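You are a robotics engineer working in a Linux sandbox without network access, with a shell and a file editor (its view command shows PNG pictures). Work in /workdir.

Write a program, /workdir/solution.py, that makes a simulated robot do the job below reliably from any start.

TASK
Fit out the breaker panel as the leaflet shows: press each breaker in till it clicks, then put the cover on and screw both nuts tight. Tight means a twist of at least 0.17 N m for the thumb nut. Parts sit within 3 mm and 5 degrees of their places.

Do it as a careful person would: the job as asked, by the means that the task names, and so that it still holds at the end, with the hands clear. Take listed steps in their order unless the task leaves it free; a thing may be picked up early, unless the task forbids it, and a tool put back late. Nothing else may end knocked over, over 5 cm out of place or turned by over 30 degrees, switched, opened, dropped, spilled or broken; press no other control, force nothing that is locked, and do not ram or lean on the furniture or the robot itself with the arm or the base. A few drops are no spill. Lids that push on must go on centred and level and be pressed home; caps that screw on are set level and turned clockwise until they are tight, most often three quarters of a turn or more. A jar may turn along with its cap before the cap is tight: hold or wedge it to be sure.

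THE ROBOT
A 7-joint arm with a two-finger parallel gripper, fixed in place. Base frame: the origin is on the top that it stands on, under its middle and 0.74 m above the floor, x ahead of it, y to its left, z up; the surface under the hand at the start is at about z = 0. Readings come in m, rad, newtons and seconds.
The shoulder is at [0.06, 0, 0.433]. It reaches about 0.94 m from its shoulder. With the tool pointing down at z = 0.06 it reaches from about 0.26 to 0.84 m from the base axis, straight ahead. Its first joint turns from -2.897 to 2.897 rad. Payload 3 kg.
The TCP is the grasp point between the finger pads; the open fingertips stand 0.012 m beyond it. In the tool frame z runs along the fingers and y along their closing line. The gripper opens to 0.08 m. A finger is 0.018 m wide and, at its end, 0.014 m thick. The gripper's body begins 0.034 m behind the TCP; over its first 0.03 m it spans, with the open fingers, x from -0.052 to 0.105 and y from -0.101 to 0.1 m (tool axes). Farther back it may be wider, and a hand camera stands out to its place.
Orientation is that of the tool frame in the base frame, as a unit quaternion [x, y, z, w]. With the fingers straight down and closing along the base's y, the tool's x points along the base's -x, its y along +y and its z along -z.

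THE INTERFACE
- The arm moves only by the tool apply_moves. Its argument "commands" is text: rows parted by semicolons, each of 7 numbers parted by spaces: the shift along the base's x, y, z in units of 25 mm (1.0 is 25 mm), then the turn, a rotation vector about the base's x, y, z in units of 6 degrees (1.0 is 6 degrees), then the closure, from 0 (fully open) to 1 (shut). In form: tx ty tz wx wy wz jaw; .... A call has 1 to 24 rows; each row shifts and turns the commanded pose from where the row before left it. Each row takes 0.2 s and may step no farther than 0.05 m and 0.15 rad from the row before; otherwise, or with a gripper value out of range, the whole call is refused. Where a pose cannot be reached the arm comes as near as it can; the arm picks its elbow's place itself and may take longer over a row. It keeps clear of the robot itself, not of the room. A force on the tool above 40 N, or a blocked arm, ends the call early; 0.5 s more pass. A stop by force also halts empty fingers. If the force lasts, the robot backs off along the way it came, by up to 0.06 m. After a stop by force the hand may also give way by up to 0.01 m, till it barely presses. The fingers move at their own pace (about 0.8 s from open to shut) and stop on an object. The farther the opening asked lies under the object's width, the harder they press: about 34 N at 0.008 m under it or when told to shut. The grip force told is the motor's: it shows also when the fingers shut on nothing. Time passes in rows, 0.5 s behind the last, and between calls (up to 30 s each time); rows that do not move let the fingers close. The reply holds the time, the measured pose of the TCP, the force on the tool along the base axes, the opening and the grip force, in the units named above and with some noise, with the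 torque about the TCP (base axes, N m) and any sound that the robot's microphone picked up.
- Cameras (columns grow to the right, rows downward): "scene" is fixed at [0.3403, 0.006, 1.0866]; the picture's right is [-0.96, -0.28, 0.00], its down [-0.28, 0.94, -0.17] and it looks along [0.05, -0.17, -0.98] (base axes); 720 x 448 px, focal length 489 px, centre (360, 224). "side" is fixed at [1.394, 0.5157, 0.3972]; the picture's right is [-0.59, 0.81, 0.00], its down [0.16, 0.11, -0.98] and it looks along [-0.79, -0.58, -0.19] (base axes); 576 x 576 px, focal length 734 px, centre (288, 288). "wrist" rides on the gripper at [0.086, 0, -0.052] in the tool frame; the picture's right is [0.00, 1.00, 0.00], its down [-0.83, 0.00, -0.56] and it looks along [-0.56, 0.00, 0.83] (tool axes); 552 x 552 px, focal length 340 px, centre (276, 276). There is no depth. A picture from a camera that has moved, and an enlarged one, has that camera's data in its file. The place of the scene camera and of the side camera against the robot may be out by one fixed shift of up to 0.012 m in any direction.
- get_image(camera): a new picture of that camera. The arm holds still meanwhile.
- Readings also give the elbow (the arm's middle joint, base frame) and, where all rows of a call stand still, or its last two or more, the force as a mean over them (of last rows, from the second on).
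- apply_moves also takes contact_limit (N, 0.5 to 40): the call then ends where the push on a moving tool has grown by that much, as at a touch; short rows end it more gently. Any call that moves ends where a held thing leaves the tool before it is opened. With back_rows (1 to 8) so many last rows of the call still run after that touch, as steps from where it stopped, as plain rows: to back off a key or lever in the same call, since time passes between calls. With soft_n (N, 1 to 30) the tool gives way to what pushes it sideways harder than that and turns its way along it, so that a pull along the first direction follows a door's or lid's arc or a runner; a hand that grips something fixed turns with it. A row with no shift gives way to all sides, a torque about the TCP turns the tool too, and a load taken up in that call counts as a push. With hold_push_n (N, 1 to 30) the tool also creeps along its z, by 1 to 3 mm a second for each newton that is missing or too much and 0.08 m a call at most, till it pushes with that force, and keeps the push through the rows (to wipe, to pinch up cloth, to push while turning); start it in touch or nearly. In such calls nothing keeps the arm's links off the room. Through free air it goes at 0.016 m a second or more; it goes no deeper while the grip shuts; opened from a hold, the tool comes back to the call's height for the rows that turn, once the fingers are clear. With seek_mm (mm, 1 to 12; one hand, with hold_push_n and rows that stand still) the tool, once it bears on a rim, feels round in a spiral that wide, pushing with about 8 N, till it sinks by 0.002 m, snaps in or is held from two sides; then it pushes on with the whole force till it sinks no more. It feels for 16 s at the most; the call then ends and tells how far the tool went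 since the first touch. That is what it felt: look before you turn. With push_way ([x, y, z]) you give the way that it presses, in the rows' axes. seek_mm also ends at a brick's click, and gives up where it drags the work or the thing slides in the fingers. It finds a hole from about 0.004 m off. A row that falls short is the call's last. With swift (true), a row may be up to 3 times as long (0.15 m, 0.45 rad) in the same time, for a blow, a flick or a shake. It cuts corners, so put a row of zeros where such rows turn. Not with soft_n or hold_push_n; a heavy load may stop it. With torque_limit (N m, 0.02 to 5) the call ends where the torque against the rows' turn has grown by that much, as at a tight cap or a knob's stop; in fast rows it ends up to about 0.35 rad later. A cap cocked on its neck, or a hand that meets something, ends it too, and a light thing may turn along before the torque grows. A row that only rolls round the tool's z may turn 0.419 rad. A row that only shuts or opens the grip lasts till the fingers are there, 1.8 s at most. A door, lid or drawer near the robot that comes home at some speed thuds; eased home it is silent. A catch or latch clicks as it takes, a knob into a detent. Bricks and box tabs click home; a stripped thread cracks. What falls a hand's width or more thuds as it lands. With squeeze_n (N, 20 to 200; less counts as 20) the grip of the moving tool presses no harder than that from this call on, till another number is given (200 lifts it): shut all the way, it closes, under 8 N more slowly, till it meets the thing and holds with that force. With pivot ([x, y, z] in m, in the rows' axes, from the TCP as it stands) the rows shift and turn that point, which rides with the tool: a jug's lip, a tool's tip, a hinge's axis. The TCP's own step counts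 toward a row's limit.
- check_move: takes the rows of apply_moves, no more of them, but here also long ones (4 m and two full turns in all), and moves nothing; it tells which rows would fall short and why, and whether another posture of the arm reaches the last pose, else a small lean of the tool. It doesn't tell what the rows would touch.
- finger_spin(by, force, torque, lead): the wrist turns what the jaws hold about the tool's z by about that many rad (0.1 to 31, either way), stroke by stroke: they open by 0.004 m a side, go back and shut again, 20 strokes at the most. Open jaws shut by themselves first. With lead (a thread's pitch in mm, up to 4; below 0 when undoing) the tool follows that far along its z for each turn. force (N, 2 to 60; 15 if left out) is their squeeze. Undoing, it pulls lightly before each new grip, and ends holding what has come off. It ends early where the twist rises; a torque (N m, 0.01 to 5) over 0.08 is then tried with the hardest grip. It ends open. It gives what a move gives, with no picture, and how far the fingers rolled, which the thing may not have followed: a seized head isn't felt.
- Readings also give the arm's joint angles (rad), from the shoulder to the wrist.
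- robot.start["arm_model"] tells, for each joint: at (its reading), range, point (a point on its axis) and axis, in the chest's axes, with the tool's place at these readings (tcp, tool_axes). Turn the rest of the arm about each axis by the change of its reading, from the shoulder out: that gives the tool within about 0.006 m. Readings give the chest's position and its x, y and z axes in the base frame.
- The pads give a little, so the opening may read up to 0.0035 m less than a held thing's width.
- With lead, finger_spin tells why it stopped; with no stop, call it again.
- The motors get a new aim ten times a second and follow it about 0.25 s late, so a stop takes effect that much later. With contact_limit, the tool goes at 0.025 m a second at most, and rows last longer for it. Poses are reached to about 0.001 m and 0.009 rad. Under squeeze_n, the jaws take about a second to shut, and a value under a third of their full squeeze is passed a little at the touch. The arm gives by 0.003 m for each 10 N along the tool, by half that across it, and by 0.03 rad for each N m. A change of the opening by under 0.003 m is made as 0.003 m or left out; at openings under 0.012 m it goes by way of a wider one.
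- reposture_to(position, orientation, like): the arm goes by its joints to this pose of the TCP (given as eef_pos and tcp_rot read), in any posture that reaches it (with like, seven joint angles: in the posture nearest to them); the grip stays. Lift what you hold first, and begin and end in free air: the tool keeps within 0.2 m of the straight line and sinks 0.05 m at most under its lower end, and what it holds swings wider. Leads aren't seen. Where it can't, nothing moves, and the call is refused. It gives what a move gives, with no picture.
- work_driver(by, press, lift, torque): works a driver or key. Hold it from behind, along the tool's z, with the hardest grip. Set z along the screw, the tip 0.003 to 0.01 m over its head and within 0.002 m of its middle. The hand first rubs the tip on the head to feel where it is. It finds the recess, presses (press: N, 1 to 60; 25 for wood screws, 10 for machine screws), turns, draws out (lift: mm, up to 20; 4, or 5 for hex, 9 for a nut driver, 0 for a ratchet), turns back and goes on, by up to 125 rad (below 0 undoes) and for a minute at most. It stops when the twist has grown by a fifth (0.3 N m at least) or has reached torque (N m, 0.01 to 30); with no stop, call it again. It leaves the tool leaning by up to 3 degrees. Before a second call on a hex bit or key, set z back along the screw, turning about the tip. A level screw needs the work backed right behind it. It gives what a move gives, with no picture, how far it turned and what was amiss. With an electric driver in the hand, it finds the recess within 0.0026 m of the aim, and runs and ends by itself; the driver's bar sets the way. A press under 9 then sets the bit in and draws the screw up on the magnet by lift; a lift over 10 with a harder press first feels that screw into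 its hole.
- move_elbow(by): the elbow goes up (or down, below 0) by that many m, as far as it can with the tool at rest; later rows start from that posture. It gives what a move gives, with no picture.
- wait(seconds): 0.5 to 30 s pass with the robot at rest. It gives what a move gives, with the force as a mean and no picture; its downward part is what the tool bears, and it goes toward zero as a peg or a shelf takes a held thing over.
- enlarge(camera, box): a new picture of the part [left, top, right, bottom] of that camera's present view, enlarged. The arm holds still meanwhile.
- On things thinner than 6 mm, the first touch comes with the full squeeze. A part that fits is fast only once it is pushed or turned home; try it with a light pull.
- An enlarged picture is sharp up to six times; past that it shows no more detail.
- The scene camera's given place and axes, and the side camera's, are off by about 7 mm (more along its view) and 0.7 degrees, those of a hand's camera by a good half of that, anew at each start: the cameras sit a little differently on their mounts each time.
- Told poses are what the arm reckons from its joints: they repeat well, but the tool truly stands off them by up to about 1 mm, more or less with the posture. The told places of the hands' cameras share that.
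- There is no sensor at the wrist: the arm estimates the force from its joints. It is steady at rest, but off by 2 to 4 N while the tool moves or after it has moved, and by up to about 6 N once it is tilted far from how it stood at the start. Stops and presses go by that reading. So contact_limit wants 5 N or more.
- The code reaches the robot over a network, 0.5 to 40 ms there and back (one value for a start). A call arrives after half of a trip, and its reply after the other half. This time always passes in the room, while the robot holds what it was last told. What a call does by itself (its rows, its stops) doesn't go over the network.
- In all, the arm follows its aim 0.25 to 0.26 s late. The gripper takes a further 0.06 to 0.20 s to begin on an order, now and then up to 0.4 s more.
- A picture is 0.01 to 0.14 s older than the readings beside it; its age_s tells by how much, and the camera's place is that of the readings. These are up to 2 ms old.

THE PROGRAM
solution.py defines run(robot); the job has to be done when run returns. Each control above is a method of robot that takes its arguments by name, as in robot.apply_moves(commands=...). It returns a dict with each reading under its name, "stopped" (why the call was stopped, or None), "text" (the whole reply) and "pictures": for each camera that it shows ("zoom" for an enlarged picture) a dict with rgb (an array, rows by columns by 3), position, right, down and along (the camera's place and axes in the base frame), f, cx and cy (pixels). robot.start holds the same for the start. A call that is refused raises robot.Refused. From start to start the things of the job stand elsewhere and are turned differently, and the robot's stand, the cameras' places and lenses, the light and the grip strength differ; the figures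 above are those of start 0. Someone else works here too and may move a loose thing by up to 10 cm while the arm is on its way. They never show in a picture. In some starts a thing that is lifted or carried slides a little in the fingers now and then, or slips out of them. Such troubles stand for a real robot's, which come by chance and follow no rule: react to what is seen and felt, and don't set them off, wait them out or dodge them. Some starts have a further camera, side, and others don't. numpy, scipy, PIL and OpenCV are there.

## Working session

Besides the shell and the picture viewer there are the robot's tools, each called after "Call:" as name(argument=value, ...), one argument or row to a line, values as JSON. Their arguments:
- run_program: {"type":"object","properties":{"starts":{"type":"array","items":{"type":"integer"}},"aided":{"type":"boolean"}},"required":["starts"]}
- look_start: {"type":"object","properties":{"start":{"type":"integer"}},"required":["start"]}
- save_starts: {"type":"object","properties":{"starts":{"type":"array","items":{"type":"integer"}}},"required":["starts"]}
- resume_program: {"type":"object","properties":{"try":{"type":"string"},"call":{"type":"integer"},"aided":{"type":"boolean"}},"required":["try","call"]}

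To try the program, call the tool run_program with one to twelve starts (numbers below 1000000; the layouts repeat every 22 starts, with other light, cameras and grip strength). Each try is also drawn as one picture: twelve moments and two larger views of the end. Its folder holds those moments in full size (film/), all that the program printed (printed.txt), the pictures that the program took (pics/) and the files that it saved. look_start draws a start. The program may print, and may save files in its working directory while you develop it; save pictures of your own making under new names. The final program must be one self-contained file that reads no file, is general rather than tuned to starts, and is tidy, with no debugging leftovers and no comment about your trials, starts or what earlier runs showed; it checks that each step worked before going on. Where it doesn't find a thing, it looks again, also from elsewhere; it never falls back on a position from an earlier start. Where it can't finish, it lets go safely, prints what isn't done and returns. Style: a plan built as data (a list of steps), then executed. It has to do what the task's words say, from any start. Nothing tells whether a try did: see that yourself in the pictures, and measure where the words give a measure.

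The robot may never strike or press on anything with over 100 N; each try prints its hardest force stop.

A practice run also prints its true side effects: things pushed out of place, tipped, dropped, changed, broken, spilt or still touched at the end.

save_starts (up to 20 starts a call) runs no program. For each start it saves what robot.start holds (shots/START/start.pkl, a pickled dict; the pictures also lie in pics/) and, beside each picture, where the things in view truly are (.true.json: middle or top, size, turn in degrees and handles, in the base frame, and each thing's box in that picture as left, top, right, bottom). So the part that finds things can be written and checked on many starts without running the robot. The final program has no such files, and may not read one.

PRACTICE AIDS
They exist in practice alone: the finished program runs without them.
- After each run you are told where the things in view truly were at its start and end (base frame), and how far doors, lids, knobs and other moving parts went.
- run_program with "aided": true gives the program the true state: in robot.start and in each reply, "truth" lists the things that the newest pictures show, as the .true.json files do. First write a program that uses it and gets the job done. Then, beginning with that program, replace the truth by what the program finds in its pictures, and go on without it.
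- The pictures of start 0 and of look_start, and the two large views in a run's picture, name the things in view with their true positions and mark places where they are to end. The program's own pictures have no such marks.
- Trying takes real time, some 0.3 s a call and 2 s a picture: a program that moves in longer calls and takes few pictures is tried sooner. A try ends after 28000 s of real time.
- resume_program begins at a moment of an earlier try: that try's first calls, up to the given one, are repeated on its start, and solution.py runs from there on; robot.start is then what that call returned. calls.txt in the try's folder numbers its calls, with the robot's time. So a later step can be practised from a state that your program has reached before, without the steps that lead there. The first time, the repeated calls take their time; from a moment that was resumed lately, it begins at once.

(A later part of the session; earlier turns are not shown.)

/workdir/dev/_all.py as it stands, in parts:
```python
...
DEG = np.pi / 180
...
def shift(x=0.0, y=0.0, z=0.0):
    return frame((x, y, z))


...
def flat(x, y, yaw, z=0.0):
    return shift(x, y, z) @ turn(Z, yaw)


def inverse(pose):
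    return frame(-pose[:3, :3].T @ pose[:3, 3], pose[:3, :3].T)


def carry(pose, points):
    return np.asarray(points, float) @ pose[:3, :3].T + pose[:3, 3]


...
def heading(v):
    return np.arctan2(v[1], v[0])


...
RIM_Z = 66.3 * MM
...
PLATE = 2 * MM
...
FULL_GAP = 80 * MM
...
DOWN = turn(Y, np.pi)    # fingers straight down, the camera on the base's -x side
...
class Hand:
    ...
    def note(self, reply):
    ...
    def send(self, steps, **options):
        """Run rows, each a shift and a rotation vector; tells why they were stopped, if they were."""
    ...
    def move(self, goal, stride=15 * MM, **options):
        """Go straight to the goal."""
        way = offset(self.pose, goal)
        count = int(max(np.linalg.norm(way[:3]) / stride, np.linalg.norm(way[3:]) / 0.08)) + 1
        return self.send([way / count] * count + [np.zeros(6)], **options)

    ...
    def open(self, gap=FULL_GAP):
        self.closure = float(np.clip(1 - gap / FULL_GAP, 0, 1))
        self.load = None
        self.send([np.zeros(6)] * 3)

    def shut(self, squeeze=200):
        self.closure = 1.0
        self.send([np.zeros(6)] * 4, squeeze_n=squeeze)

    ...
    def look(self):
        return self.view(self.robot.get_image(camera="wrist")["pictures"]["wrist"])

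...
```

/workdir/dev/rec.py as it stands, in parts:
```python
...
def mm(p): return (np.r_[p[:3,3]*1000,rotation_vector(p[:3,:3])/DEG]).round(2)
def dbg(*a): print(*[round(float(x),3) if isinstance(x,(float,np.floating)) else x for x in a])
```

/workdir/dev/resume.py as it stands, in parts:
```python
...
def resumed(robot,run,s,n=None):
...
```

```bash
cd /workdir && cat src/l_plan.py src/m_carry.py src/n_fit.py; for f in build rec lib resume e2 t_plan e5; do echo "#### $f"; cat dev/$f.py; done
```

```text
# ---------------------------------------------------------------- choosing grips and places

LIFT = 50 * MM


@dataclass
class Hold:
    """A grip on a part at some pose, with the posture that reaches it."""
    grip: Grip
    pose: np.ndarray
    cost: float
    joints: np.ndarray = None

    @property
    def tool(self):
        return self.pose @ self.grip.pose


def fitting_grips(kind):
    """The grips in which a part goes into its place."""
    if kind == "cover":
        return [grip for grip in grips(kind) if grip.pose[2, 2] < -0.8]
    if kind == "nut":
        return [grip for grip in grips(kind) if grip.pose[2, 2] < -0.999]
    return [Grip(shift(z=SHOULDER_Z + TIP + 1.5 * MM) @ turn(Z, yaw) @ DOWN, 44 * MM, cost)
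            for yaw, cost in ((np.pi, 0), (0, 0.5))]


def righting_grips(kind, rest):
    """The best grips that take a breaker from this way of lying and can stand it upright."""
    best = {}
    for grip in sorted(grips(kind), key=lambda grip: grip.cost):
        if max((rest @ grip.pose)[2, 2], grip.pose[2, 2]) < -0.62 and lowest(rest @ grip.pose, grip.hand)[0] > 3 * MM:
            best.setdefault(tuple(np.sign(grip.pose[:3, 1].round(1))), grip)
    return list(best.values())


def lowest(tools, solids):
    points = np.concatenate([corners(solid) for solid in solids])
    tools = np.reshape(tools, (-1, 4, 4))
    return (tools[:, 2, :3] @ points.T).min(1) + tools[:, 2, 3]


def with_room(holds, obstacles, level):
    """The holds that leave the hand clear, there and on its ways in and out, dearer the tighter they are."""
    clear = []
    for width in {hold.grip.width for hold in holds}:
        group = [hold for hold in holds if hold.grip.width == width]
        hand, tools = group[0].grip.hand, np.array([hold.tool for hold in group])
        height = lowest(tools, hand) - level
        room = np.where((height > 2.2 * MM) & (tools[:, 2, 2] < -0.3), FAR, 0)
        for before, after, spare in ((np.eye(4), np.eye(4), 0), (np.eye(4), shift(z=-HOVER), 6 * MM),
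                                     (np.eye(4), shift(z=-HOVER / 3), 0), (shift(z=LIFT), np.eye(4), 3 * MM)):
            some = room > 2.5 * MM
            room[some] = np.minimum(room[some], obstacles.clearance(before @ tools[some] @ after, hand) - spare)
        clear += [Hold(hold.grip, hold.pose, hold.cost + 2 * ramp(-gap, -12 * MM, 0) ** 2 + 0.5 * ramp(-low, -5 * MM, -2 * MM))
                  for hold, gap, low in zip(group, room, height) if gap > 2.5 * MM]
    return sorted(clear, key=lambda hold: hold.cost)


def in_reach(arm, holds, obstacles):
    """The holds that the arm reaches, with their postures, dearer the more awkward those are."""
    if not holds:
        return []
    tools = np.array([hold.tool for hold in holds])
    joints, strain = arm.postures(tools, obstacles, 12 * MM)
    for goals in (tools @ shift(z=-HOVER), shift(z=LIFT) @ tools):
        ends, reached = arm.solve(goals, joints, 14, 0)
        strain[~reached | (np.abs(ends - joints).max(1) > 0.7) | (arm.clearance(ends, obstacles) < 15 * MM)] = np.inf
    return sorted((Hold(hold.grip, hold.pose, hold.cost + extra, posture)
                   for hold, posture, extra in zip(holds, joints, strain) if np.isfinite(extra)), key=lambda hold: hold.cost)


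def holds_on(arm, bench, part, choice, *ignored):
    """How the part can be taken where it lies: the best hold for each direction of the hand."""
    holds = [Hold(grip, part.pose, grip.cost) for grip in choice if part.pose[2, :3] @ grip.pose[:3, 2] < -0.55]
    level = bench.level if part.kind == "cover" else lowest(part.pose, part.shape.hull)[0]
    best = {}
    for hold in with_room(holds, bench.obstacles(part, *ignored, table=False), level):
        best.setdefault((hold.grip.width, *hold.grip.pose[:3, 1:3].round(2).flat), hold)
    return in_reach(arm, list(best.values()), bench.obstacles(part, *ignored))


def free_spots(arm, bench, part, shun=None):
    """Roomy places on the table, apart from each other, that the arm reaches with ease."""
    grid = carry(bench.panel, [(x, y, 0.012) for x in np.arange(-0.36, 0.3, 0.015) for y in np.arange(-0.33, 0.2, 0.015)])
    grid = grid[Delaunay(bench.footing).find_simplex(grid[:, :2]) >= 0]
    obstacles = bench.obstacles(part, table=False)
    room = np.minimum(*(obstacles.distances(grid + rise * Z).min(1) for rise in (0, 0.04)))
    radius = np.linalg.norm(grid[:, :2] - arm.points[0][:2], axis=1)
    cost = 40 * np.maximum(0.14 - room, 0) + 10 * np.maximum(np.abs(radius - 0.5) - 0.08, 0)
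    cost += np.linalg.norm(grid - part.middle, axis=1)
    cost[room < (0.04 if part.kind == "nut" else 0.062)] = np.inf
    if shun is not None:
        cost[np.linalg.norm(grid - shun, axis=1) < 0.17] = np.inf
    spots = []
    while len(spots) < 8 and np.isfinite(cost.min()):
        spots.append((shift(*grid[cost.argmin(), :2], bench.level), cost.min()))
        cost[np.linalg.norm(grid - grid[cost.argmin()], axis=1) < 0.05] = np.inf
    return spots


def best_set_down(arm, bench, part, picks, rest, onward, shun=None):
    """The best pair of holds that puts the part down in that rest where one of the onward grips can take it."""
    things, obstacles = bench.obstacles(part, table=False), bench.obstacles(part)
    picks = [pick for pick in picks if (rest @ pick.grip.pose)[2, 2] < -0.3
             and lowest(rest @ pick.grip.pose, pick.grip.hand)[0] > 2.5 * MM][:6]
    if not picks:
        return None
    poses = [(spot @ turn(Z, yaw * DEG) @ rest, cost) for spot, cost in free_spots(arm, bench, part, shun) for yaw in range(0, 360, 20)]
    takes = with_room([Hold(grip, pose, cost) for pose, cost in poses for grip in onward], things, bench.level)
    takes = list({id(hold.pose): hold for hold in reversed(in_reach(arm, takes[:160], obstacles))}.values())
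    pick_of = {id(pick.grip): pick for pick in picks}
    puts = with_room([Hold(pick.grip, take.pose, pick.cost + take.cost + 0.5 * apart(pick.pose, take.pose)[1])
                      for pick in picks for take in takes], things, bench.level)
    for first in range(0, min(len(puts), 450), 150):
        reached = in_reach(arm, puts[first:first + 150], obstacles)
        if reached:
            put = min(reached, key=lambda put: put.cost + 0.15 * np.abs(put.joints - pick_of[id(put.grip)].joints).sum())
            return pick_of[id(put.grip)], put
    return None


def plan_shift(arm, bench, part, shun=None):
    """A pick and a set-down that bring the part nearer to being ready for its place, or None."""
    picks, (upright, *others) = holds_on(arm, bench, part, grips(part.kind)), rests(part.kind)
    plan = best_set_down(arm, bench, part, picks, upright, fitting_grips(part.kind), shun)
    for rest in sorted(others, key=lambda rest: -rest[2, :3] @ part.pose[2, :3])[:3]:
        plan = plan or best_set_down(arm, bench, part, picks, rest, righting_grips(part.kind, rest), shun)
    return plan


# ---------------------------------------------------------------- taking and setting down

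def posture_near(hand, tool, joints):
    return hand.arm.solve(tool, joints, 30, 0)[0][0]


def pick(hand, bench, part, hold):
    """Take and lift the part, unless a look from close by shows that it no longer lies as the hold has it."""
    grip = hold.grip
    dbg('pick', part.kind, 'w', grip.width, 'lean', np.arccos(min(1, -hold.tool[2, 2])) / DEG, 'cost', hold.cost, 'at', part.middle)
    hand.open(grip.opening)
    hand.travel(posture_near(hand, hold.tool @ shift(z=-HOVER), hold.joints), bench.obstacles())
    observe(hand, bench)
    dbg('  hover v', _count[0], part.seen == bench.pictures, part.quality, mm(inverse(hold.pose) @ part.pose))
    if part.seen < bench.pictures or not near(part.pose, hold.pose, 4 * MM, 5 * DEG):
        return False
    tool = part.pose @ grip.pose
    hand.move(tool @ shift(z=-HOVER))
    if hand.move(tool, contact_limit=10):
        hand.move(tool @ shift(z=-HOVER))
        raise Trouble(f"the hand met something on its way to the {part.kind} part")
    hand.shut()
    dbg('  shut', hand.gap, hand.reply['gripper_force'], hand.force, mm(inverse(tool) @ hand.pose))
    if abs(hand.gap + 1 * MM - grip.width) > 3 * MM:
        hand.open(grip.opening)
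        hand.move(tool @ shift(z=-HOVER))
        raise Trouble(f"the fingers did not close on the {part.kind} part")
    hand.load = inverse(grip.pose), part.shape.hull
    hand.move(shift(z=LIFT) @ tool, stride=8 * MM)
    regard_load(hand, part)
    return True


def regard_load(hand, part):
    """Look at what is held and bring its place in the fingers up to date."""
    view = hand.look()
    slack = np.array([6 * MM, 1 * MM, 6 * MM, 1.5 * DEG, 12 * DEG, 1.5 * DEG])
    found = search([view.within(hand.pose)], part.shape, hand.load[0], slack, (), (4, 2))
    dbg('  in hand v', _count[0], found.support, found.points, mm(found.pose @ inverse(hand.load[0])), 'gap', hand.gap, hand.force)
    hand.load = found.pose, part.shape.hull
    return view


def put(hand, bench, part, hold):
    """Set the held part down on the table."""
    hand.travel(posture_near(hand, shift(z=LIFT) @ hold.tool, hold.joints), bench.obstacles(part))
    regard_load(hand, part)
    tool = hold.pose @ inverse(hand.load[0])
    hand.move(shift(z=LIFT / 2) @ tool)
    hand.move(shift(z=5 * MM) @ tool, contact_limit=8) or hand.move(shift(z=-2.5 * MM) @ tool, 1.5 * MM, contact_limit=5)
    dbg('  put', hand.reply['stopped'] is not None, (hand.pose - tool)[:3, 3] / MM, hand.force)
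    part.pose = hold.pose
    hand.open(hold.grip.opening)
    hand.move(hand.pose @ shift(z=-HOVER))
    observe(hand, bench)
    dbg('  stands v', _count[0], part.seen == bench.pictures, part.quality, mm(inverse(hold.pose) @ part.pose))


# ---------------------------------------------------------------- fitting the parts

def line_up(hand, bench, part, seat, rise, aside=0.0):
    """Bring the held part over its seat on the panel, by a fresh picture of both; gives the tool's pose at the seat."""
    view = regard_load(hand, part)
    blinds = [*bench.blinds(part)[2:], (hand.pose @ hand.load[0], part.shape.solids)]
    found = search([view], PANEL, bench.panel, leeway(1.5 * MM, 0.3 * DEG, 1 * MM), blinds, (2,))
    dbg('  panel', found.support, found.points, mm(inverse(bench.panel) @ found.pose))
    if found.support > 0.8 and found.points > 150:
        bench.panel = found.pose
    tool = bench.panel @ seat @ shift(aside) @ inverse(hand.load[0])
    hand.move(shift(z=rise) @ tool, contact_limit=8)
    return tool


def height_over(hand, tool):
    return hand.pose[2, 3] - tool[2, 3]


def let_go(hand, width):
    hand.ease()
    hand.open(width + 14 * MM)
    hand.move(shift(z=HOVER) @ hand.pose)


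def press_in(hand, bench, part, seat):
    """Lower a held breaker beside its neighbour and press it onto its stab till it clicks."""
    clicks = hand.clicks
    tool = line_up(hand, bench, part, seat, 80 * MM, 1.2 * MM * (seat[0, 3] < 3 * PITCH))
    if hand.move(shift(z=16 * MM) @ tool, contact_limit=8):
        return False
    tool = line_up(hand, bench, part, seat, 13 * MM)
    hand.move(shift(z=-1 * MM) @ tool, 3 * MM, contact_limit=8)
    dbg('  touch', height_over(hand, tool) / MM, hand.force)
    for _ in range(14):
        if hand.clicks > clicks or height_over(hand, tool) > 4 * MM and hand.force[2] > 10:
            break
        stopped = hand.send([np.r_[-1.5 * MM * Z, 0, 0, 0], np.zeros(6)])
        if stopped:
            break
    dbg('  pressed', hand.clicks > clicks, height_over(hand, tool) / MM, hand.force)
    return hand.clicks > clicks


def lay_on(hand, bench, part, seat):
    """Lower the held cover over the studs and the breakers onto the rim."""
    line_up(hand, bench, part, seat, 26 * MM)
    tool = line_up(hand, bench, part, seat, 16 * MM)
    hand.move(shift(z=-3 * MM) @ tool, 2 * MM, contact_limit=6)
    dbg('  laid', height_over(hand, tool) / MM, hand.force, hand.reply['moment'])
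    return height_over(hand, tool) < 3 * MM


def screw_on(hand, bench, part, seat):
    """Set the held nut on its stud and turn it tight."""
    line_up(hand, bench, part, seat, 20 * MM)
    tool = line_up(hand, bench, part, seat, 15 * MM)
    hand.move(shift(z=-2 * MM) @ tool, 1.5 * MM, contact_limit=5)
    dbg('  nut touch', height_over(hand, tool) / MM, hand.force, mm(inverse(tool) @ hand.pose))
    regard_load(hand, part)
    for _ in range(4):
        hand.note(hand.robot.finger_spin(by=12, torque=0.25, lead=1))
        dbg('  spun', height_over(hand, tool) / MM, hand.force, hand.gap, mm(inverse(tool) @ hand.pose), hand.joints, hand.reply.keys())
        view = hand.look()
        found = fit([view], NUT, bench.panel @ seat @ shift(z=height_over(hand, tool)), leeway(1 * MM, 1e-3, 5 * MM))
        dbg('  nut at', _count[0], found.support, mm(inverse(bench.panel @ seat) @ found.pose))
        if 'twist' in hand.reply['text'] and height_over(hand, tool) < 2 * MM:
            break
    return True


#### build
import sys,glob,re
src=''.join(open(f).read() for f in sorted(glob.glob('/workdir/src/*.py')) if len(sys.argv)==1 or sys.argv[1]=='rec' or 'z_' not in f)
if len(sys.argv)>1:
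    src+='\n\n'+open('/workdir/dev/rec.py').read()
    for f in sys.argv[1:]:
        if f!='rec': src+='\n\n'+open(f).read()
else:
    src=''.join(l for l in src.splitlines(True) if not l.lstrip().startswith('dbg('))
open('/workdir/solution.py','w').write(src.rstrip()+'\n')
compile(src,'solution.py','exec')
#### rec
import pickle, time
np.set_printoptions(precision=4,suppress=True,linewidth=200)
_view=Hand.view
_count=[0]
def _rec_view(self,picture):
    v=_view(self,picture)
    _count[0]+=1; v.number=_count[0]
    pickle.dump(dict(picture=dict(picture),pose=self.pose,gap=self.gap,bias=self.bias,mount=self.mount,joints=self.joints,truth=getattr(self,'_truth',None),load=self.load,bench=getattr(self,'_bench',None) and (self._bench.panel,self._bench.leaflet,[(p.kind,p.pose,p.fitted) for p in self._bench.parts])),open('v%03d.pkl'%_count[0],'wb'))
    return v
Hand.view=_rec_view
class _Spy:
    def __init__(s,robot,hand): s._r=robot; s._h=hand
    def __getattr__(s,n):
        a=getattr(s._r,n)
        if n in('start','Refused'): return a
        def f(**k):
            r=a(**k)
            if 'truth' in r and n in('get_image','enlarge'): s._h._truth=r['truth']
            t=r.get('text','')
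            extra=[l for l in t.split('\n') if not l.startswith(('time:','eef_pos','tcp_rot','ft_force','moment','finger_gap','gripper_force','joint angles','elbow','chest','joints allow','mean force','stops so far')) and l.strip()]
            if n not in('get_image','enlarge','check_move') and (extra or r.get('stopped')): print('   [%s t=%.1f]'%(n,r.get('time',0)),' | '.join(extra),'STOPPED' if r.get('stopped') else '',r.get('ft_force'))
            return r
        return f
_init=Hand.__init__
def _rec_init(self,robot):
    _init(self,robot); self.robot=_Spy(robot,self); globals()['HAND']=self
Hand.__init__=_rec_init
_binit=Bench.__init__
def _rec_binit(self,panel):
    _binit(self,panel)
    if 'HAND' in globals(): HAND._bench=self
Bench.__init__=_rec_binit
_print=print
def print(*a,**k):
    with open('log.txt','a') as f: _print('[%6.1f]'%(HAND.reply['time'] if 'HAND' in globals() else 0),*a,file=f)
    if a and isinstance(a[0],str) and a[0].startswith(('Not done','Done','!')): _print(*a)
def mm(p): return (np.r_[p[:3,3]*1000,rotation_vector(p[:3,:3])/DEG]).round(2)
def dbg(*a): print(*[round(float(x),3) if isinstance(x,(float,np.floating)) else x for x in a])
#### lib
import glob,pickle,json,os,time
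import numpy as np
np.set_printoptions(precision=3,suppress=True,linewidth=200)
exec(compile(''.join(open(f).read() for f in sorted(glob.glob('/workdir/src/*.py'))),'/workdir/dev/_all.py','exec'))
open('/workdir/dev/_all.py','w').write(''.join(open(f).read() for f in sorted(glob.glob('/workdir/src/*.py'))))
def start(s): return pickle.load(open(f'/workdir/shots/{s}/start.pkl','rb'))
def truth(s):
    th={}
    for f in glob.glob(f'/workdir/shots/{s}/pics/*.true.json'):
        for t in json.load(open(f))['things']: th.setdefault((t['name'],tuple(t['centre'])),t)
    return list(th.values())
def overlay(view,items,im=None,scale=1):
    if im is None: im=cv2.resize(view.rgb[...,::-1].copy(),None,fx=scale,fy=scale,interpolation=cv2.INTER_CUBIC)
    for shape,pose in items:
        m=match_edges(view,shape,pose,2,())
        if not m: continue
        u=view.project(carry(pose,m[0]))
        for p,q,w in zip(u,m[1],m[3]):
            c=(0,255,0) if w>0.3 and np.linalg.norm(p-q)<1 else (255,0,255)
            cv2.rectangle(im,(int(p[0]*scale),int(p[1]*scale)),(int(p[0]*scale),int(p[1]*scale)+1),c,-1)
    return im
def load(run,n):
    d=pickle.load(open(f'{run}/v{n:03d}.pkl','rb')); return d
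def mkview(d,mount=None):
    v=View(d['picture']); v.told=d.get('bias',np.eye(4))@v.told; v.pose=v.told@(d['mount'] if mount is None else mount)
    v.blinds=[(d['pose'],[solid+[[-1.5*MM],[1.5*MM]] for solid in fingers(d['gap'])])]
    return v
def views_of(run): return [pickle.load(open(f,'rb')) for f in sorted(glob.glob(run+'/v*.pkl'))]
SURV={int(r.split('start')[1]):r for r in sorted(glob.glob('/workdir/runs/00[89]_start*'))}
def six(m): return np.r_[m[:3,3]*1000,rotation_vector(m[:3,:3])*1000]
def mm(p): return (np.r_[p[:3,3]*1000,rotation_vector(p[:3,:3])/DEG]).round(2)
def dbg(*a): print(*[round(float(x),3) if isinstance(x,(float,np.floating)) else x for x in a])
def bench_of(d):
    b=Bench(d['bench'][0]); b.leaflet=d['bench'][1]; b.parts=[Part(k,p,fitted=f) for k,p,f in d['bench'][2]]; return b
#### resume
import glob as _glob
def resumed(robot,run,s,n=None):
    class R:
        start=pickle.load(open(f'/workdir/shots/{s}/start.pkl','rb'))
        def __getattr__(self,k): return getattr(robot,k)
    hand=Hand(R()); F=sorted(_glob.glob(f'/workdir/runs/{run}/v*.pkl')); d=pickle.load(open(F[-1 if n is None else n-1],'rb'))
    hand.mount=d['mount']; hand.bias=d['bias']; hand.note(robot.wait(seconds=0.5)); hand.closure=1-hand.gap/FULL_GAP if d['load'] is None else 1.0; hand.load=d['load']
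    b=Bench(d['bench'][0]); b.leaflet=d['bench'][1]; b.parts=[Part(k,p,fitted=f) for k,p,f in d['bench'][2]]
    V=[]
    for f in F[:4]:
        x=pickle.load(open(f,'rb')); v=View(x['picture']); v.pose=x['bias']@v.told@d['mount']; V.append(v)
    b.cast=colour_cast(V,b.panel)
    for f in F[:24]:
        x=pickle.load(open(f,'rb'))
        if x['bench']: b.footing+=[p[:2,3] for k,p,_ in x['bench'][2]]
    b.footing+=list(carry(b.panel,corners(PANEL.hull[4]))[:,:2])
    return hand,b
#### e2
def fetch(hand,bench,kind):
    for _ in range(8):
        hunt(hand,bench,bench.panel[:3,3],lambda:bench.loose(kind))
        part=min(bench.loose(kind),key=lambda p:-p.pose[2,2]+np.linalg.norm(p.middle))
        H=holds_on(hand.arm,bench,part,fitting_grips(part.kind)) if part.pose[2,2]>.9 else []
        if H:
            if pick(hand,bench,part,H[0]): return part
            continue
        a,c=plan_shift(hand.arm,bench,part)
        if pick(hand,bench,part,a): put(hand,bench,part,c)
def run(robot):
    hand=Hand(robot); bench=survey(hand)
    dbg('missing',bench.missing())
    S=lambda slot:shift((slot-3.5)*PITCH,0,TRAY_Z)
    for kind,seat,act,rise in (('red',S(0.5),press_in,.095),('green',S(2),press_in,.095),('blue',S(3),press_in,.095),('green',S(4),press_in,.095),('yellow',S(5.5),press_in,.095),('blue',S(7),press_in,.095),
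          ('cover',shift(z=RIM_Z),lay_on,.05),('nut',shift(-.08,-.061,RIM_Z+PLATE),screw_on,.05),('nut',shift(.05,.061,RIM_Z+PLATE),screw_on,.05)):
        part=fetch(hand,bench,kind)
        seats=[seat@turn(Z,a*DEG) for a in range(0,360,30)] if kind=='nut' else [seat]
        tools=[bench.panel@s@inverse(hand.load[0]) for s in seats]
        q,st=hand.arm.postures(tools,bench.obstacles(part)); k=np.argmin(st+(kind=='nut')*abs(q[:,6]+0.8)); seat=seats[k]
        hand.travel(posture_near(hand,shift(z=rise)@tools[k],q[k]),bench.obstacles(part))
        ok=act(hand,bench,part,seat)
        let_go(hand,hand.gap if kind!='nut' else 0.024); part.pose=bench.panel@seat; part.fitted=True; v=hand.look()
        f=fit([v],part.shape,part.pose,leeway(3*MM,3*DEG if kind!='nut' else 1e-3,5*MM,3*DEG),bench.blinds(part)); dbg('after',kind,ok,f.support,mm(inverse(bench.panel@seat)@f.pose))
        if not ok: break
#### t_plan
exec(open('/workdir/dev/lib.py').read())
import sys
W=pickle.load(open('dev/worlds.pkl','rb'))
def lean(h): return np.degrees(np.arccos(min(1,-h.tool[2,2])))
for s in map(int,sys.argv[1:]):
    pan,leaf,parts=W[s]; b=Bench(pan); b.leaflet=leaf; b.parts=[Part(k,p) for k,p in parts]; arm=Arm(start(s))
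    b.footing+=[p.middle[:2] for p in b.parts]+list(carry(pan,corners(PANEL.hull[4]))[:,:2])+[leaf[:2,3]]
    print('start',s)
    for kind in ('red','green','blue','green','yellow','blue','cover','nut','nut'):
        L=b.loose(kind)
        if not L: continue
        part=L[0]; t0=time.time(); txt='%-6s (%.2f,%.2f) r%.2f up%s:'%(kind,*carry(inverse(pan),part.middle)[:2],np.linalg.norm(part.middle[:2]-[.06,0]),'xyz'[np.abs(part.pose[2,:3]).argmax()])
        for _ in range(4):
            up=part.pose[2,2]>.9
            H=holds_on(arm,b,part,fitting_grips(kind)) if up else []
            if H: txt+=' FIT c%.1f w%d l%d'%(H[0].cost,H[0].grip.width*1000,lean(H[0])); break
            pl=plan_shift(arm,b,part) if kind!='cover' else None
            if not pl: txt+=' STUCK'; break
            a,c=pl; part.pose=c.pose
            txt+=' [w%d l%d c%.1f -> up%s l%d c%.1f (%.2f,%.2f) dq%.1f]'%(a.grip.width*1000,lean(a),a.cost,'xyz'[np.abs(part.pose[2,:3]).argmax()],lean(c),c.cost,*carry(inverse(pan),part.middle)[:2],np.abs(a.joints-c.joints).max())
        b.parts.remove(part)
        print('  ',txt,'%.1fs'%(time.time()-t0))
#### e5
def run(robot):
    hand,bench=resumed(robot,'015_start14',14,13)
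    hand.load=None; hand.closure=1-0.038/FULL_GAP
    def nut():
        hand.look(); return [t for t in hand._truth if 'thumb' in t['name'] and t['centre'][2]>.05][0]
    t=nut(); dbg(t)
    g=flat(*carry(bench.panel,(-.0804,-.0612,0))[:2],heading(hand.pose[:3,0])+np.pi,bench.level+RIM_Z+PLATE+0.0165)@DOWN
    hand.move(g); hand.note(robot.wait(seconds=1)); dbg('free',hand.force,hand.reply['moment'])
    hand.shut(); p0=hand.pose.copy(); hand.note(robot.wait(seconds=1)); dbg('shut',hand.force,hand.reply['moment'])
    for k in range(24):
        a=1.5 if k<12 else 5
        s=hand.send([np.r_[0,0,0,0,0,-a*DEG]]+[np.zeros(6)]*4)
        dbg(k,s,mm(inverse(p0)@hand.pose)[[2,5]],hand.force,hand.reply['moment'],nut().get('turn_deg',None) if k%2 else '',[v for q,v in hand._truth[0].items() if 0])
        if k%2: dbg('   ',{q:v for q,v in nut().items() if q not in('name','box','size')}) if k%4==3 else None
        if 'crack' in hand.reply['text']: break
    hand.open(); hand.move(shift(z=.08)@hand.pose)
```

```bash
cd /workdir && ls runs runs/016_start14 | head -70; cut -c1-260 runs/016_start14/log.txt | head -50; echo; cat runs/016_start14/printed.txt | tail -20 | cut -c1-400
```

```text
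runs:
003_start3
004_start0
005_start0
006_start0
007_start0
008_start0
009_start1
009_start11
009_start13
009_start14
009_start15
009_start3
009_start4
009_start5
009_start8
009_start9
010_start14
011_start14
012_start14
013_start14
014_start14
015_start14
016_start14

runs/016_start14:
calls.txt
film
film.png
log.txt
pics
printed.txt
solution.py
v001.pkl
v002.pkl
v003.pkl
v004.pkl
v005.pkl
v006.pkl
v007.pkl
v008.pkl
v009.pkl
v010.pkl
v011.pkl
v012.pkl
v013.pkl
v014.pkl
v015.pkl
v016.pkl
v017.pkl
v018.pkl
v019.pkl
[ 752.2] {'name': 'thumb nut', 'centre': [0.43, -0.234, 0.076], 'size': [0.025, 0.025, 0.014], 'yaw': -53.0, 'tilt': 0, 'foot_top_z': [0.069, 0.083]}
[ 754.7] free [ 1.5 -0.7 -0.1] [-0.12, 0.13, 0.02]
[ 757.9] shut [-0.3 -4.  -0.1] [-0.3, 0.09, 0.18]
[ 759.4] 0 None [0.   1.27] [ 0.1 -2.   0.5] [0.02, 0.1, 0.31]  []
[ 760.9] 1 None [0.   2.76] [-3.2 -2.6  0.9] [0.17, -0.1, 0.03] None []
[ 762.5] 2 None [0.   4.25] [0.4 1.1 0.8] [0.14, 0.02, 0.2]  []
[ 764.0] 3 None [0.   5.65] [-2.1 -3.2  1.8] [-0.15, 0.26, 0.05] None []
[ 764.0]     {'centre': [0.43, -0.234, 0.076], 'yaw': -57.0, 'tilt': 0, 'foot_top_z': [0.069, 0.083]}
[ 765.6] 4 None [0.   7.38] [1.1 1.3 0.9] [0.05, 0.07, 0.06]  []
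[ 767.1] 5 None [0.   8.66] [ 2.6 -3.2 -0.3] [-0.12, 0.27, 0.14] None []
[ 768.6] 6 None [ 0.   10.05] [ 1.  -3.3 -0.4] [-0.53, 0.25, 0.15]  []
[ 770.1] 7 None [ 0.   11.81] [ 0.8 -6.1 -0.5] [0.0, 0.06, 0.12] None []
[ 770.1]     {'centre': [0.43, -0.234, 0.076], 'yaw': -61.0, 'tilt': 0, 'foot_top_z': [0.069, 0.083]}
[ 771.7] 8 None [-0.1  13.09] [ 0.7 -5.6 -0.3] [-0.24, 0.06, 0.24]  []
[ 773.2] 9 None [-0.1  14.73] [-0.8 -5.4  2.4] [0.01, -0.16, 0.11] None []
[ 774.8] 10 None [-0.1  16.59] [ 0.7 -3.7  0.3] [0.1, -0.21, 0.3]  []
[ 776.3] 11 None [-0.1  18.01] [ 1.7 -5.5  0.9] [-0.01, 0.19, 0.22] None []
[ 776.3]     {'centre': [0.43, -0.234, 0.076], 'yaw': -62.0, 'tilt': 0, 'foot_top_z': [0.069, 0.083]}
[ 777.8] 12 None [-0.1  22.76] [-0.6 -3.9  0.5] [0.26, -0.05, 0.16]  []
[ 779.3] 13 None [-0.1  27.95] [ 1.2 -4.1  1. ] [-0.22, 0.1, 0.05] None []
[ 780.9] 14 None [-0.1  33.06] [ 0.3 -3.2  0.9] [-0.14, 0.33, -0.04]  []
[ 782.4] 15 None [ 0.   37.89] [-0.1 -3.6  1.5] [-0.25, 0.38, 0.15] None []
[ 782.4]     {'centre': [0.43, -0.234, 0.076], 'yaw': -62.0, 'tilt': 0, 'foot_top_z': [0.069, 0.083]}
[ 784.0] 16 None [ 0.   42.55] [-0.8 -3.5  0.1] [-0.12, -0.08, 0.24]  []
[ 785.5] 17 None [ 0.   47.47] [-3.3 -3.   2. ] [-0.21, 0.11, 0.0] None []
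[ 787.0] 18 None [ 0.1  52.66] [-2.5 -3.1  1.9] [-0.12, 0.16, 0.11]  []
[ 788.5] 19 None [ 0.1  58.07] [-2.7 -4.4  0.7] [0.2, -0.23, -0.07] None []
[ 788.5]     {'centre': [0.43, -0.234, 0.076], 'yaw': -64.0, 'tilt': 0, 'foot_top_z': [0.069, 0.083]}
[ 790.1] 20 None [ 0.1  63.16] [-1.3 -1.7  1. ] [-0.27, 0.17, -0.07]  []
[ 791.6] 21 None [ 0.2  67.81] [-3.9 -2.9  2. ] [0.04, 0.45, 0.13] None []
[ 793.2] 22 None [ 0.4 72.7] [-3.6 -1.2 -0.5] [-0.19, -0.17, 0.36]  []
[ 794.7] 23 None [ 0.5  77.65] [-2.9 -1.8  0.8] [-0.06, -0.11, 0.29] None []
[ 794.7]     {'centre': [0.43, -0.234, 0.076], 'yaw': -65.0, 'tilt': 0, 'foot_top_z': [0.069, 0.083]}
```

```bash
cd /workdir && cut -c1-420 runs/015_start14/log.txt | tail -22; tail -14 runs/015_start14/calls.txt | cut -c1-300
```

```text
[ 569.6]   hover v 5 True 0.885 [ 0.12  0.32 -0.15  0.    0.   -0.  ]
[ 576.1]   shut 0.024 37.8 [-0.5 -0.4 -0.3] [-0.04 -0.24  0.17 -0.06 -0.1   0.  ]
[ 578.3]   in hand v 6 1.0 62 [-0.56 -0.19  0.36  0.38 -0.08 -0.  ] gap 0.024 [0.  0.7 0.1]
[ 581.7]   in hand v 7 1.0 62 [-0.21  0.06  0.14  0.2   0.27 -0.  ] gap 0.024 [ 1.1 -0.9 -0.5]
[ 581.7]   panel 0.888 12 [ 0.16  0.   -0.05  0.    0.    0.01]
[ 583.9]   in hand v 8 1.0 62 [ 0.03 -0.   -0.01  0.01 -0.04  0.  ] gap 0.024 [ 1.3  0.9 -0.5]
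[ 583.9]   panel 0.851 12 [ 0.19 -0.01 -0.1   0.01 -0.    0.01]
[ 585.2]    [apply_moves t=587.4] stopped in row 8: the force on the tool changed by as much as was asked; the commanded pose now lies on the row's line, as far along as the tool got STOPPED [1.3, 0.0, 0.9]
[ 587.4]   nut touch 5.881 [1.3 0.  0.9] [-0.51 -0.33 -5.88 -0.08 -0.26 -0.26]
[ 587.4]   in hand v 9 1.0 62 [-0.04 -0.03  0.13 -0.08  0.25 -0.  ] gap 0.024 [1.3 0.  0.9]
[ 587.4]    [finger_spin t=628.5] fingers rolled: 12.008 | strokes: 5  [1.9, -0.6, 0.8]
[ 628.5]   spun 3.681 [ 1.9 -0.6  0.8] 0.038 [ -0.6   -0.46  -3.68  -0.75  -0.91 147.78] [-0.094  0.56  -0.307  2.457  0.913  0.215  1.321] dict_keys(['stopped', 'text', 'time', 'eef_pos', 'tcp_rot', 'ft_force', 'mean force', 'moment', 'finger_gap', 'gripper_force', 'joint angles', 'elbow', 'chest position', 'chest axes', 'fingers rolled', 'strokes', 'truth', 'pictures'])
[ 628.5]   nut at 10 0.981 [-0.75  0.06  4.73 -0.03 -0.05  0.  ]
[ 628.5]    [finger_spin t=677.5] fingers rolled: 12.008 | strokes: 5  [1.0, -0.4, -0.1]
[ 677.5]   spun 1.081 [ 1.  -0.4 -0.1] 0.038 [ -0.3   -0.08  -1.08  -0.9   -1.79 115.9 ] [-0.194  0.552 -0.215  2.47   0.853  0.155  0.799] dict_keys(['stopped', 'text', 'time', 'eef_pos', 'tcp_rot', 'ft_force', 'mean force', 'moment', 'finger_gap', 'gripper_force', 'joint angles', 'elbow', 'chest position', 'chest axes', 'fingers rolled', 'strokes', 'truth', 'pictures'])
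[ 677.5]   nut at 11 0.972 [-0.47  0.36  2.88 -0.01 -0.04  0.  ]
[ 677.5]    [finger_spin t=727.5] fingers rolled: 12.008 | strokes: 5  [0.6, -0.5, -0.3]
[ 727.5]   spun -1.419 [ 0.6 -0.5 -0.3] 0.038 [ 0.01 -0.51  1.41 -0.95 -1.64 83.91] [-0.305  0.545 -0.129  2.482  0.738  0.124  0.316] dict_keys(['stopped', 'text', 'time', 'eef_pos', 'tcp_rot', 'ft_force', 'mean force', 'moment', 'finger_gap', 'gripper_force', 'joint angles', 'elbow', 'chest position', 'chest axes', 'fingers rolled', 'strokes', 'truth', 'pictures'])
[ 727.5]   nut at 12 0.981 [-0.61  0.33  0.79 -0.01 -0.   -0.  ]
[ 727.5]    [finger_spin t=751.1] fingers rolled: 1.815 | strokes: 4 | stopped: the twist at the wrist rose to the torque asked for STOPPED [0.9, -0.1, -0.6]
[ 751.1]   spun -1.019 [ 0.9 -0.1 -0.6] 0.038 [ 0.2  -0.3   1.02  0.61 -1.92  9.83] [-0.529  0.527  0.003  2.532  0.227  0.054 -0.581] dict_keys(['stopped', 'text', 'time', 'eef_pos', 'tcp_rot', 'ft_force', 'mean force', 'moment', 'finger_gap', 'gripper_force', 'joint angles', 'elbow', 'chest position', 'chest axes', 'fingers rolled', 'strokes', 'truth', 'pictures'])
[ 751.1]   nut at 13 1.0 [-0.39 -0.23  0.23  0.02 -0.01  0.  ]
407 587.4 s apply_moves
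408 587.5 s get_image
409 628.5 s finger_spin
410 628.5 s get_image
411 677.5 s finger_spin
412 677.5 s get_image
413 727.5 s finger_spin
414 727.5 s get_image
415 751.1 s finger_spin
416 751.1 s get_image
417 752.5 s apply_moves
418 753.8 s apply_moves
419 755.7 s apply_moves
420 755.7 s get_image
```

```bash
cd /workdir && cat > dev/e6.py <<'EOF'
def run(robot):
    hand,bench=resumed(robot,'015_start14',14,12)
    hand.load=None; hand.closure=1-0.038/FULL_GAP
    def nut():
        hand.look(); return [t for t in hand._truth if 'thumb' in t['name'] and t['centre'][2]>.05][0]
    t=nut(); dbg(t)
    for tq,by in ((0.05,6),(0.08,2),(0.12,1),(0.17,1),(0.2,1),(0.25,1),(0.25,1),(0.3,1),(0.3,1),(0.4,1),(0.4,1),(0.6,1),(0.6,1),(1.0,1),(1.0,2)):
        g=flat(*carry(bench.panel,(-.0804,-.0612,0))[:2],heading(hand.pose[:3,0])+np.pi,bench.level+RIM_Z+PLATE+0.0155)@DOWN
        hand.move(g)
        hand.note(hand.robot.finger_spin(by=by,torque=tq,lead=1))
        txt=hand.reply['text']
        t=nut(); dbg('torque',tq,'yaw',t['yaw'],t['foot_top_z'],hand.joints[6])
        if 'crack' in txt: break
    hand.open(); hand.move(shift(z=.08)@hand.pose)
EOF
python3 dev/build.py dev/resume.py dev/e6.py
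```

```text
(no output)
```

Call:
resume_program(
  try="015_start14",
  call=414,
  aided=true,
)

```text
start 14: the program ran to its end; ended at 970 s after 49 calls; force stops 1, the hardest at 40 N; side effects: breaker range is still touched; picture: runs/017_start14/film.png
truly, at the start (base frame, m): panel cover middle [0.076, -0.274, 0.03], turned 92.0 degrees; red double breaker middle [0.648, -0.15, 0.025], turned 130.0 degrees; green breaker middle [0.59, -0.296, 0.012], turned 62.0 degrees; blue breaker middle [0.482, -0.224, 0.037], turned -179.0 degrees; green breaker middle [0.676, -0.297, 0.012], turned -149.0 degrees; yellow double breaker middle [0.275, -0.117, 0.025], turned -92.0 degrees; blue breaker middle [0.627, -0.43, 0.012], turned 26.0 degrees; thumb nut middle [0.507, -0.347, 0.007], turned -109.0 degrees; thumb nut middle [0.366, -0.429, 0.007], turned -51.0 degrees; panel leaflet middle [0.312, -0.567, 0.133], turned -179.0 degrees; cover rest middle [0.076, -0.274, 0.009], turned -178.0 degrees; blue knob middle [-0.065, -0.365, 0.019], turned 0.0 degrees; blue cartridge middle [-0.065, -0.275, 0.027], turned -110.0 degrees
truly, at the end (base frame, m): panel cover middle [0.35, -0.295, 0.079], turned 180.0 degrees; red double breaker middle [0.426, -0.296, 0.052], turned 180.0 degrees; green breaker middle [0.388, -0.295, 0.051], turned 180.0 degrees; blue breaker middle [0.363, -0.295, 0.051], turned -180.0 degrees; green breaker middle [0.337, -0.295, 0.051], turned 180.0 degrees; yellow double breaker middle [0.299, -0.295, 0.051], turned -180.0 degrees; blue breaker middle [0.261, -0.295, 0.051], turned -180.0 degrees; thumb nut middle [0.43, -0.234, 0.076], turned -54.0 degrees; thumb nut middle [0.366, -0.429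, 0.007], turned -51.0 degrees; panel leaflet middle [0.312, -0.567, 0.133], turned -179.0 degrees; cover rest middle [0.075, -0.274, 0.009], turned -178.0 degrees
```

```bash
cd /workdir && cut -c1-260 runs/017_start14/log.txt
```

```text
[ 728.5] {'name': 'thumb nut', 'centre': [0.43, -0.234, 0.076], 'size': [0.025, 0.025, 0.014], 'yaw': 51.0, 'tilt': 0, 'foot_top_z': [0.069, 0.083]}
[ 729.5]    [finger_spin t=746.7] fingers rolled: 1.553 | strokes: 3 | stopped: the twist at the wrist rose to the torque asked for STOPPED [1.1, -1.0, 0.4]
[ 746.7] torque 0.05 yaw -43.0 [0.069, 0.083] 1.731
[ 747.6]    [finger_spin t=766.3] fingers rolled: 0.017 | strokes: 2 | stopped: the twist at the wrist rose to the torque asked for STOPPED [1.4, -0.9, -0.2]
[ 766.3] torque 0.08 yaw -45.0 [0.069, 0.083] 0.871
[ 767.2]    [finger_spin t=779.1] fingers rolled: 0.0 | strokes: 2 | stopped: the twist at the wrist rose to the torque asked for STOPPED [0.2, -0.9, 0.3]
[ 779.1] torque 0.12 yaw -45.0 [0.069, 0.083] 0.89
[ 780.0]    [finger_spin t=792.5] fingers rolled: 0.035 | strokes: 2 | stopped: the twist at the wrist rose to the torque asked for STOPPED [1.5, 0.2, 0.0]
[ 792.5] torque 0.17 yaw -51.0 [0.069, 0.083] 0.963
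[ 793.4]    [finger_spin t=805.4] fingers rolled: 0.017 | strokes: 2 | stopped: the twist at the wrist rose to the torque asked for STOPPED [0.6, 0.6, 0.1]
[ 805.4] torque 0.2 yaw -52.0 [0.069, 0.083] 1.0
[ 806.4]    [finger_spin t=829.0] fingers rolled: 0.995 | strokes: 3  [0.8, -1.2, -1.3]
[ 829.0] torque 0.25 yaw -52.0 [0.069, 0.083] 0.956
[ 829.9]    [finger_spin t=842.0] fingers rolled: 0.035 | strokes: 2 | stopped: the twist at the wrist rose to the torque asked for STOPPED [1.2, -0.6, -1.5]
[ 842.0] torque 0.25 yaw -52.0 [0.069, 0.083] 1.019
[ 842.9]    [finger_spin t=859.3] fingers rolled: 0.995 | strokes: 2  [1.3, -1.7, -0.3]
[ 859.3] torque 0.3 yaw -53.0 [0.069, 0.083] 0.96
[ 860.2]    [finger_spin t=868.0] fingers rolled: 0.995 | strokes: 1  [2.2, 0.7, -1.7]
[ 868.0] torque 0.3 yaw -53.0 [0.069, 0.083] 1.827
[ 869.0]    [finger_spin t=883.4] fingers rolled: 0.995 | strokes: 1  [2.5, -0.1, -0.4]
[ 883.4] torque 0.4 yaw -53.0 [0.069, 0.083] 1.785
[ 884.3]    [finger_spin t=898.4] fingers rolled: 0.995 | strokes: 1  [1.8, 0.1, -0.4]
[ 898.4] torque 0.4 yaw -53.0 [0.069, 0.083] 1.716
[ 899.4]    [finger_spin t=912.6] fingers rolled: 0.995 | strokes: 1  [0.2, -0.9, -0.8]
[ 912.6] torque 0.6 yaw -54.0 [0.069, 0.083] 1.656
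[ 913.5]    [finger_spin t=927.4] fingers rolled: 0.995 | strokes: 1  [0.8, -0.8, -0.1]
[ 927.4] torque 0.6 yaw -54.0 [0.069, 0.083] 1.693
[ 928.3]    [finger_spin t=941.2] fingers rolled: 0.995 | strokes: 1  [1.2, -0.8, 0.7]
[ 941.2] torque 1.0 yaw -54.0 [0.069, 0.083] 1.733
[ 942.1]    [finger_spin t=963.4] fingers rolled: 2.007 | strokes: 2  [0.4, -0.1, -0.7]
[ 963.4] torque 1.0 yaw -54.0 [0.069, 0.083] 1.634
[ 969.3]    [apply_moves t=970.2] heard: pop | stopped in row 3: the force on the tool passed its limit at 40 N (the readings are from after the stop); the commanded pose is now the measured one STOPPED [1.2, 8.4, 4.2]
```

```bash
cd /workdir && cat > dev/e6.py <<'EOF'
def run(robot):
    hand,bench=resumed(robot,'015_start14',14,12)
    hand.load=None; hand.closure=1-0.038/FULL_GAP
    def nut():
        hand.look(); return [t for t in hand._truth if 'thumb' in t['name'] and t['centre'][2]>.05][0]
    def avg(n=30):
        M=[]
        for _ in range(n):
            hand.note(robot.wait(seconds=0.5)); M.append(hand.reply['moment'][2])
        return np.array([np.mean(M[:n//2]),np.mean(M[n//2:]),np.std(M)])
    g=lambda:flat(*carry(bench.panel,(-.0804,-.0612,0))[:2],heading(hand.pose[:3,0])+np.pi,bench.level+RIM_Z+PLATE+0.0155)@DOWN
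    hand.move(g())
    hand.note(hand.robot.finger_spin(by=6,torque=0.05,lead=1))
    hand.move(g())
    dbg('free',avg(),nut()['yaw'])
    hand.shut(); p0=hand.pose.copy(); dbg('shut',avg(),nut()['yaw'],hand.reply['gripper_force'],hand.gap)
    for a in (3,3,3,3,3,3,3,6,6,10,20):
        hand.send([np.r_[0,0,0,0,0,-a*DEG/3]]*3+[np.zeros(6)])
        y0=nut()['yaw']
        dbg(mm(inverse(p0)@hand.pose)[5],y0,avg(),nut()['yaw'],hand.force,hand.gap)
    hand.open(0.036); hand.move(shift(z=.08)@hand.pose)
EOF
python3 dev/build.py dev/resume.py dev/e6.py
```

```text
(no output)
```

Call:
resume_program(
  try="015_start14",
  call=414,
  aided=true,
)

```text
start 14: the program ran to its end; ended at 1160 s after 432 calls; force stops 0; side effects: none; picture: runs/018_start14/film.png
truly, at the start (base frame, m): panel cover middle [0.076, -0.274, 0.03], turned 92.0 degrees; red double breaker middle [0.648, -0.15, 0.025], turned 130.0 degrees; green breaker middle [0.59, -0.296, 0.012], turned 62.0 degrees; blue breaker middle [0.482, -0.224, 0.037], turned -179.0 degrees; green breaker middle [0.676, -0.297, 0.012], turned -149.0 degrees; yellow double breaker middle [0.275, -0.117, 0.025], turned -92.0 degrees; blue breaker middle [0.627, -0.43, 0.012], turned 26.0 degrees; thumb nut middle [0.507, -0.347, 0.007], turned -109.0 degrees; thumb nut middle [0.366, -0.429, 0.007], turned -51.0 degrees; panel leaflet middle [0.312, -0.567, 0.133], turned -179.0 degrees; cover rest middle [0.076, -0.274, 0.009], turned -178.0 degrees; blue knob middle [-0.065, -0.365, 0.019], turned 0.0 degrees; blue cartridge middle [-0.065, -0.275, 0.027], turned -110.0 degrees
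truly, at the end (base frame, m): panel cover middle [0.35, -0.295, 0.079], turned 180.0 degrees; red double breaker middle [0.426, -0.295, 0.051], turned -180.0 degrees; green breaker middle [0.388, -0.295, 0.051], turned 180.0 degrees; blue breaker middle [0.363, -0.295, 0.051], turned -180.0 degrees; green breaker middle [0.337, -0.295, 0.051], turned 180.0 degrees; yellow double breaker middle [0.299, -0.295, 0.051], turned -180.0 degrees; blue breaker middle [0.261, -0.295, 0.051], turned -180.0 degrees; thumb nut middle [0.43, -0.234, 0.076], turned -61.0 degrees; thumb nut middle [0.366, -0.429, 0.007], turned -51.0 degrees; panel leaflet middle [0.312, -0.567, 0.133], turned -179.0 degrees; cover rest middle [0.075, -0.274, 0.009], turned -178.0 degrees
```

```bash
cd /workdir && cut -c1-260 runs/018_start14/log.txt
```

```text
[ 729.5]    [finger_spin t=747.2] fingers rolled: 1.553 | strokes: 3 | stopped: the twist at the wrist rose to the torque asked for STOPPED [2.2, 0.9, -0.2]
[ 778.4] free [-0.0907 -0.096   0.0122] -41.0
[ 810.4] shut [-0.0973 -0.096   0.0351] -41.0 37.8 0.024
[ 842.1] 2.55 -43.0 [-0.08   -0.0827  0.0484] -43.0 [ 3.2 -5.3  0.3] 0.024
[ 873.7] 5.5 -46.0 [-0.0913 -0.072   0.0289] -46.0 [ 0.8 -7.2 -0.4] 0.024
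[ 905.4] 8.49 -48.0 [0.0547 0.0393 0.0869] -48.0 [ 1.5 -5.8  0.2] 0.024
[ 937.0] 11.62 -51.0 [0.096  0.0753 0.0827] -51.0 [ 2.1 -6.2 -0.2] 0.024
[ 968.7] 14.15 -53.0 [0.046  0.0493 0.0822] -53.0 [ 1.8 -6.4  0. ] 0.024
[1000.4] 17.09 -55.0 [0.098  0.0513 0.0449] -56.0 [ 0.3 -6.4 -1. ] 0.024
[1032.0] 20.3 -58.0 [0.0267 0.0013 0.0671] -59.0 [ 0.9 -5.7 -0.1] 0.024
[1063.7] 26.09 -60.0 [0.134  0.1573 0.0604] -61.0 [ 0.8 -4.3  2.4] 0.024
[1095.3] 31.0 -61.0 [-0.0027 -0.0173  0.0854] -61.0 [-0.2 -6.1 -0.6] 0.024
[1095.3]    [apply_moves t=1096.1] out of reach, approached as far as the arm can: row 1 (row 1: joint 7 at its end (1 is at the shoulder); short by 0.0 m and 0.052 rad)  [0.1, -5.8, -0.7]
[1126.4] 31.11 -61.0 [ 0.0167 -0.046   0.0798] -61.0 [ 0.  -5.6 -0.8] 0.024
[1126.4]    [apply_moves t=1127.2] out of reach, approached as far as the arm can: row 1 (row 1: joint 7 at its end (1 is at the shoulder); short by 0.0 m and 0.122 rad)  [0.5, -6.2, -0.7]
[1157.5] 31.11 -61.0 [-0.0087  0.0053  0.0984] -61.0 [ 0.5 -5.6 -0.6] 0.024
[1159.7]    [apply_moves t=1160.4] out of reach, approached as far as the arm can: row 1 (row 1: joint 7 at its end (1 is at the shoulder); short by 0.006 m and 0.0 rad)  [0.9, 1.2, 0.2]
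```

```bash
cd /workdir && cat > dev/e6.py <<'EOF'
def run(robot):
    hand,bench=resumed(robot,'015_start14',14,12)
    hand.load=None; hand.closure=1-0.038/FULL_GAP
    def nut():
        hand.look(); return [t for t in hand._truth if 'thumb' in t['name'] and t['centre'][2]>.05][0]
    t=nut(); dbg(t)
    for tq,by in ((0.05,6),(0.1,1),(0.15,1),(0.17,1),(0.2,1),(0.25,1),(0.3,1),(0.35,1),(0.4,1),(0.5,1),(0.7,1),(1.5,2)):
        g=flat(*carry(bench.panel,(-.0804,-.0612,0))[:2],heading(hand.pose[:3,0])+np.pi,bench.level+RIM_Z+PLATE+0.0155)@DOWN
        hand.move(g)
        hand.note(hand.robot.finger_spin(by=by,torque=tq,lead=1,force=60))
        txt=hand.reply['text']
        t=nut(); dbg('torque',tq,'yaw',t['yaw'],t['foot_top_z'],hand.joints[6],hand.gap)
        if 'crack' in txt: break
    hand.move(shift(z=.08)@hand.pose)
EOF
python3 dev/build.py dev/resume.py dev/e6.py
```

```text
(no output)
```

Call:
resume_program(
  try="015_start14",
  call=414,
  aided=true,
)

```text
start 14: the program ran to its end; ended at 920 s after 39 calls; force stops 0; side effects: none; picture: runs/019_start14/film.png
truly, at the start (base frame, m): panel cover middle [0.076, -0.274, 0.03], turned 92.0 degrees; red double breaker middle [0.648, -0.15, 0.025], turned 130.0 degrees; green breaker middle [0.59, -0.296, 0.012], turned 62.0 degrees; blue breaker middle [0.482, -0.224, 0.037], turned -179.0 degrees; green breaker middle [0.676, -0.297, 0.012], turned -149.0 degrees; yellow double breaker middle [0.275, -0.117, 0.025], turned -92.0 degrees; blue breaker middle [0.627, -0.43, 0.012], turned 26.0 degrees; thumb nut middle [0.507, -0.347, 0.007], turned -109.0 degrees; thumb nut middle [0.366, -0.429, 0.007], turned -51.0 degrees; panel leaflet middle [0.312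, -0.567, 0.133], turned -179.0 degrees; cover rest middle [0.076, -0.274, 0.009], turned -178.0 degrees; blue knob middle [-0.065, -0.365, 0.019], turned 0.0 degrees; blue cartridge middle [-0.065, -0.275, 0.027], turned -110.0 degrees
truly, at the end (base frame, m): panel cover middle [0.35, -0.295, 0.079], turned 180.0 degrees; red double breaker middle [0.426, -0.295, 0.051], turned -180.0 degrees; green breaker middle [0.388, -0.295, 0.051], turned 180.0 degrees; blue breaker middle [0.363, -0.295, 0.051], turned -180.0 degrees; green breaker middle [0.337, -0.295, 0.051], turned 180.0 degrees; yellow double breaker middle [0.299, -0.295, 0.051], turned -180.0 degrees; blue breaker middle [0.261, -0.295, 0.051], turned -180.0 degrees; thumb nut middle [0.43, -0.234, 0.076], turned -64.0 degrees; thumb nut middle [0.366, -0.429, 0.007], turned -51.0 degrees; panel leaflet middle [0.312, -0.567, 0.133], turned -179.0 degrees; cover rest middle [0.075, -0.274, 0.009], turned -178.0 degrees
```

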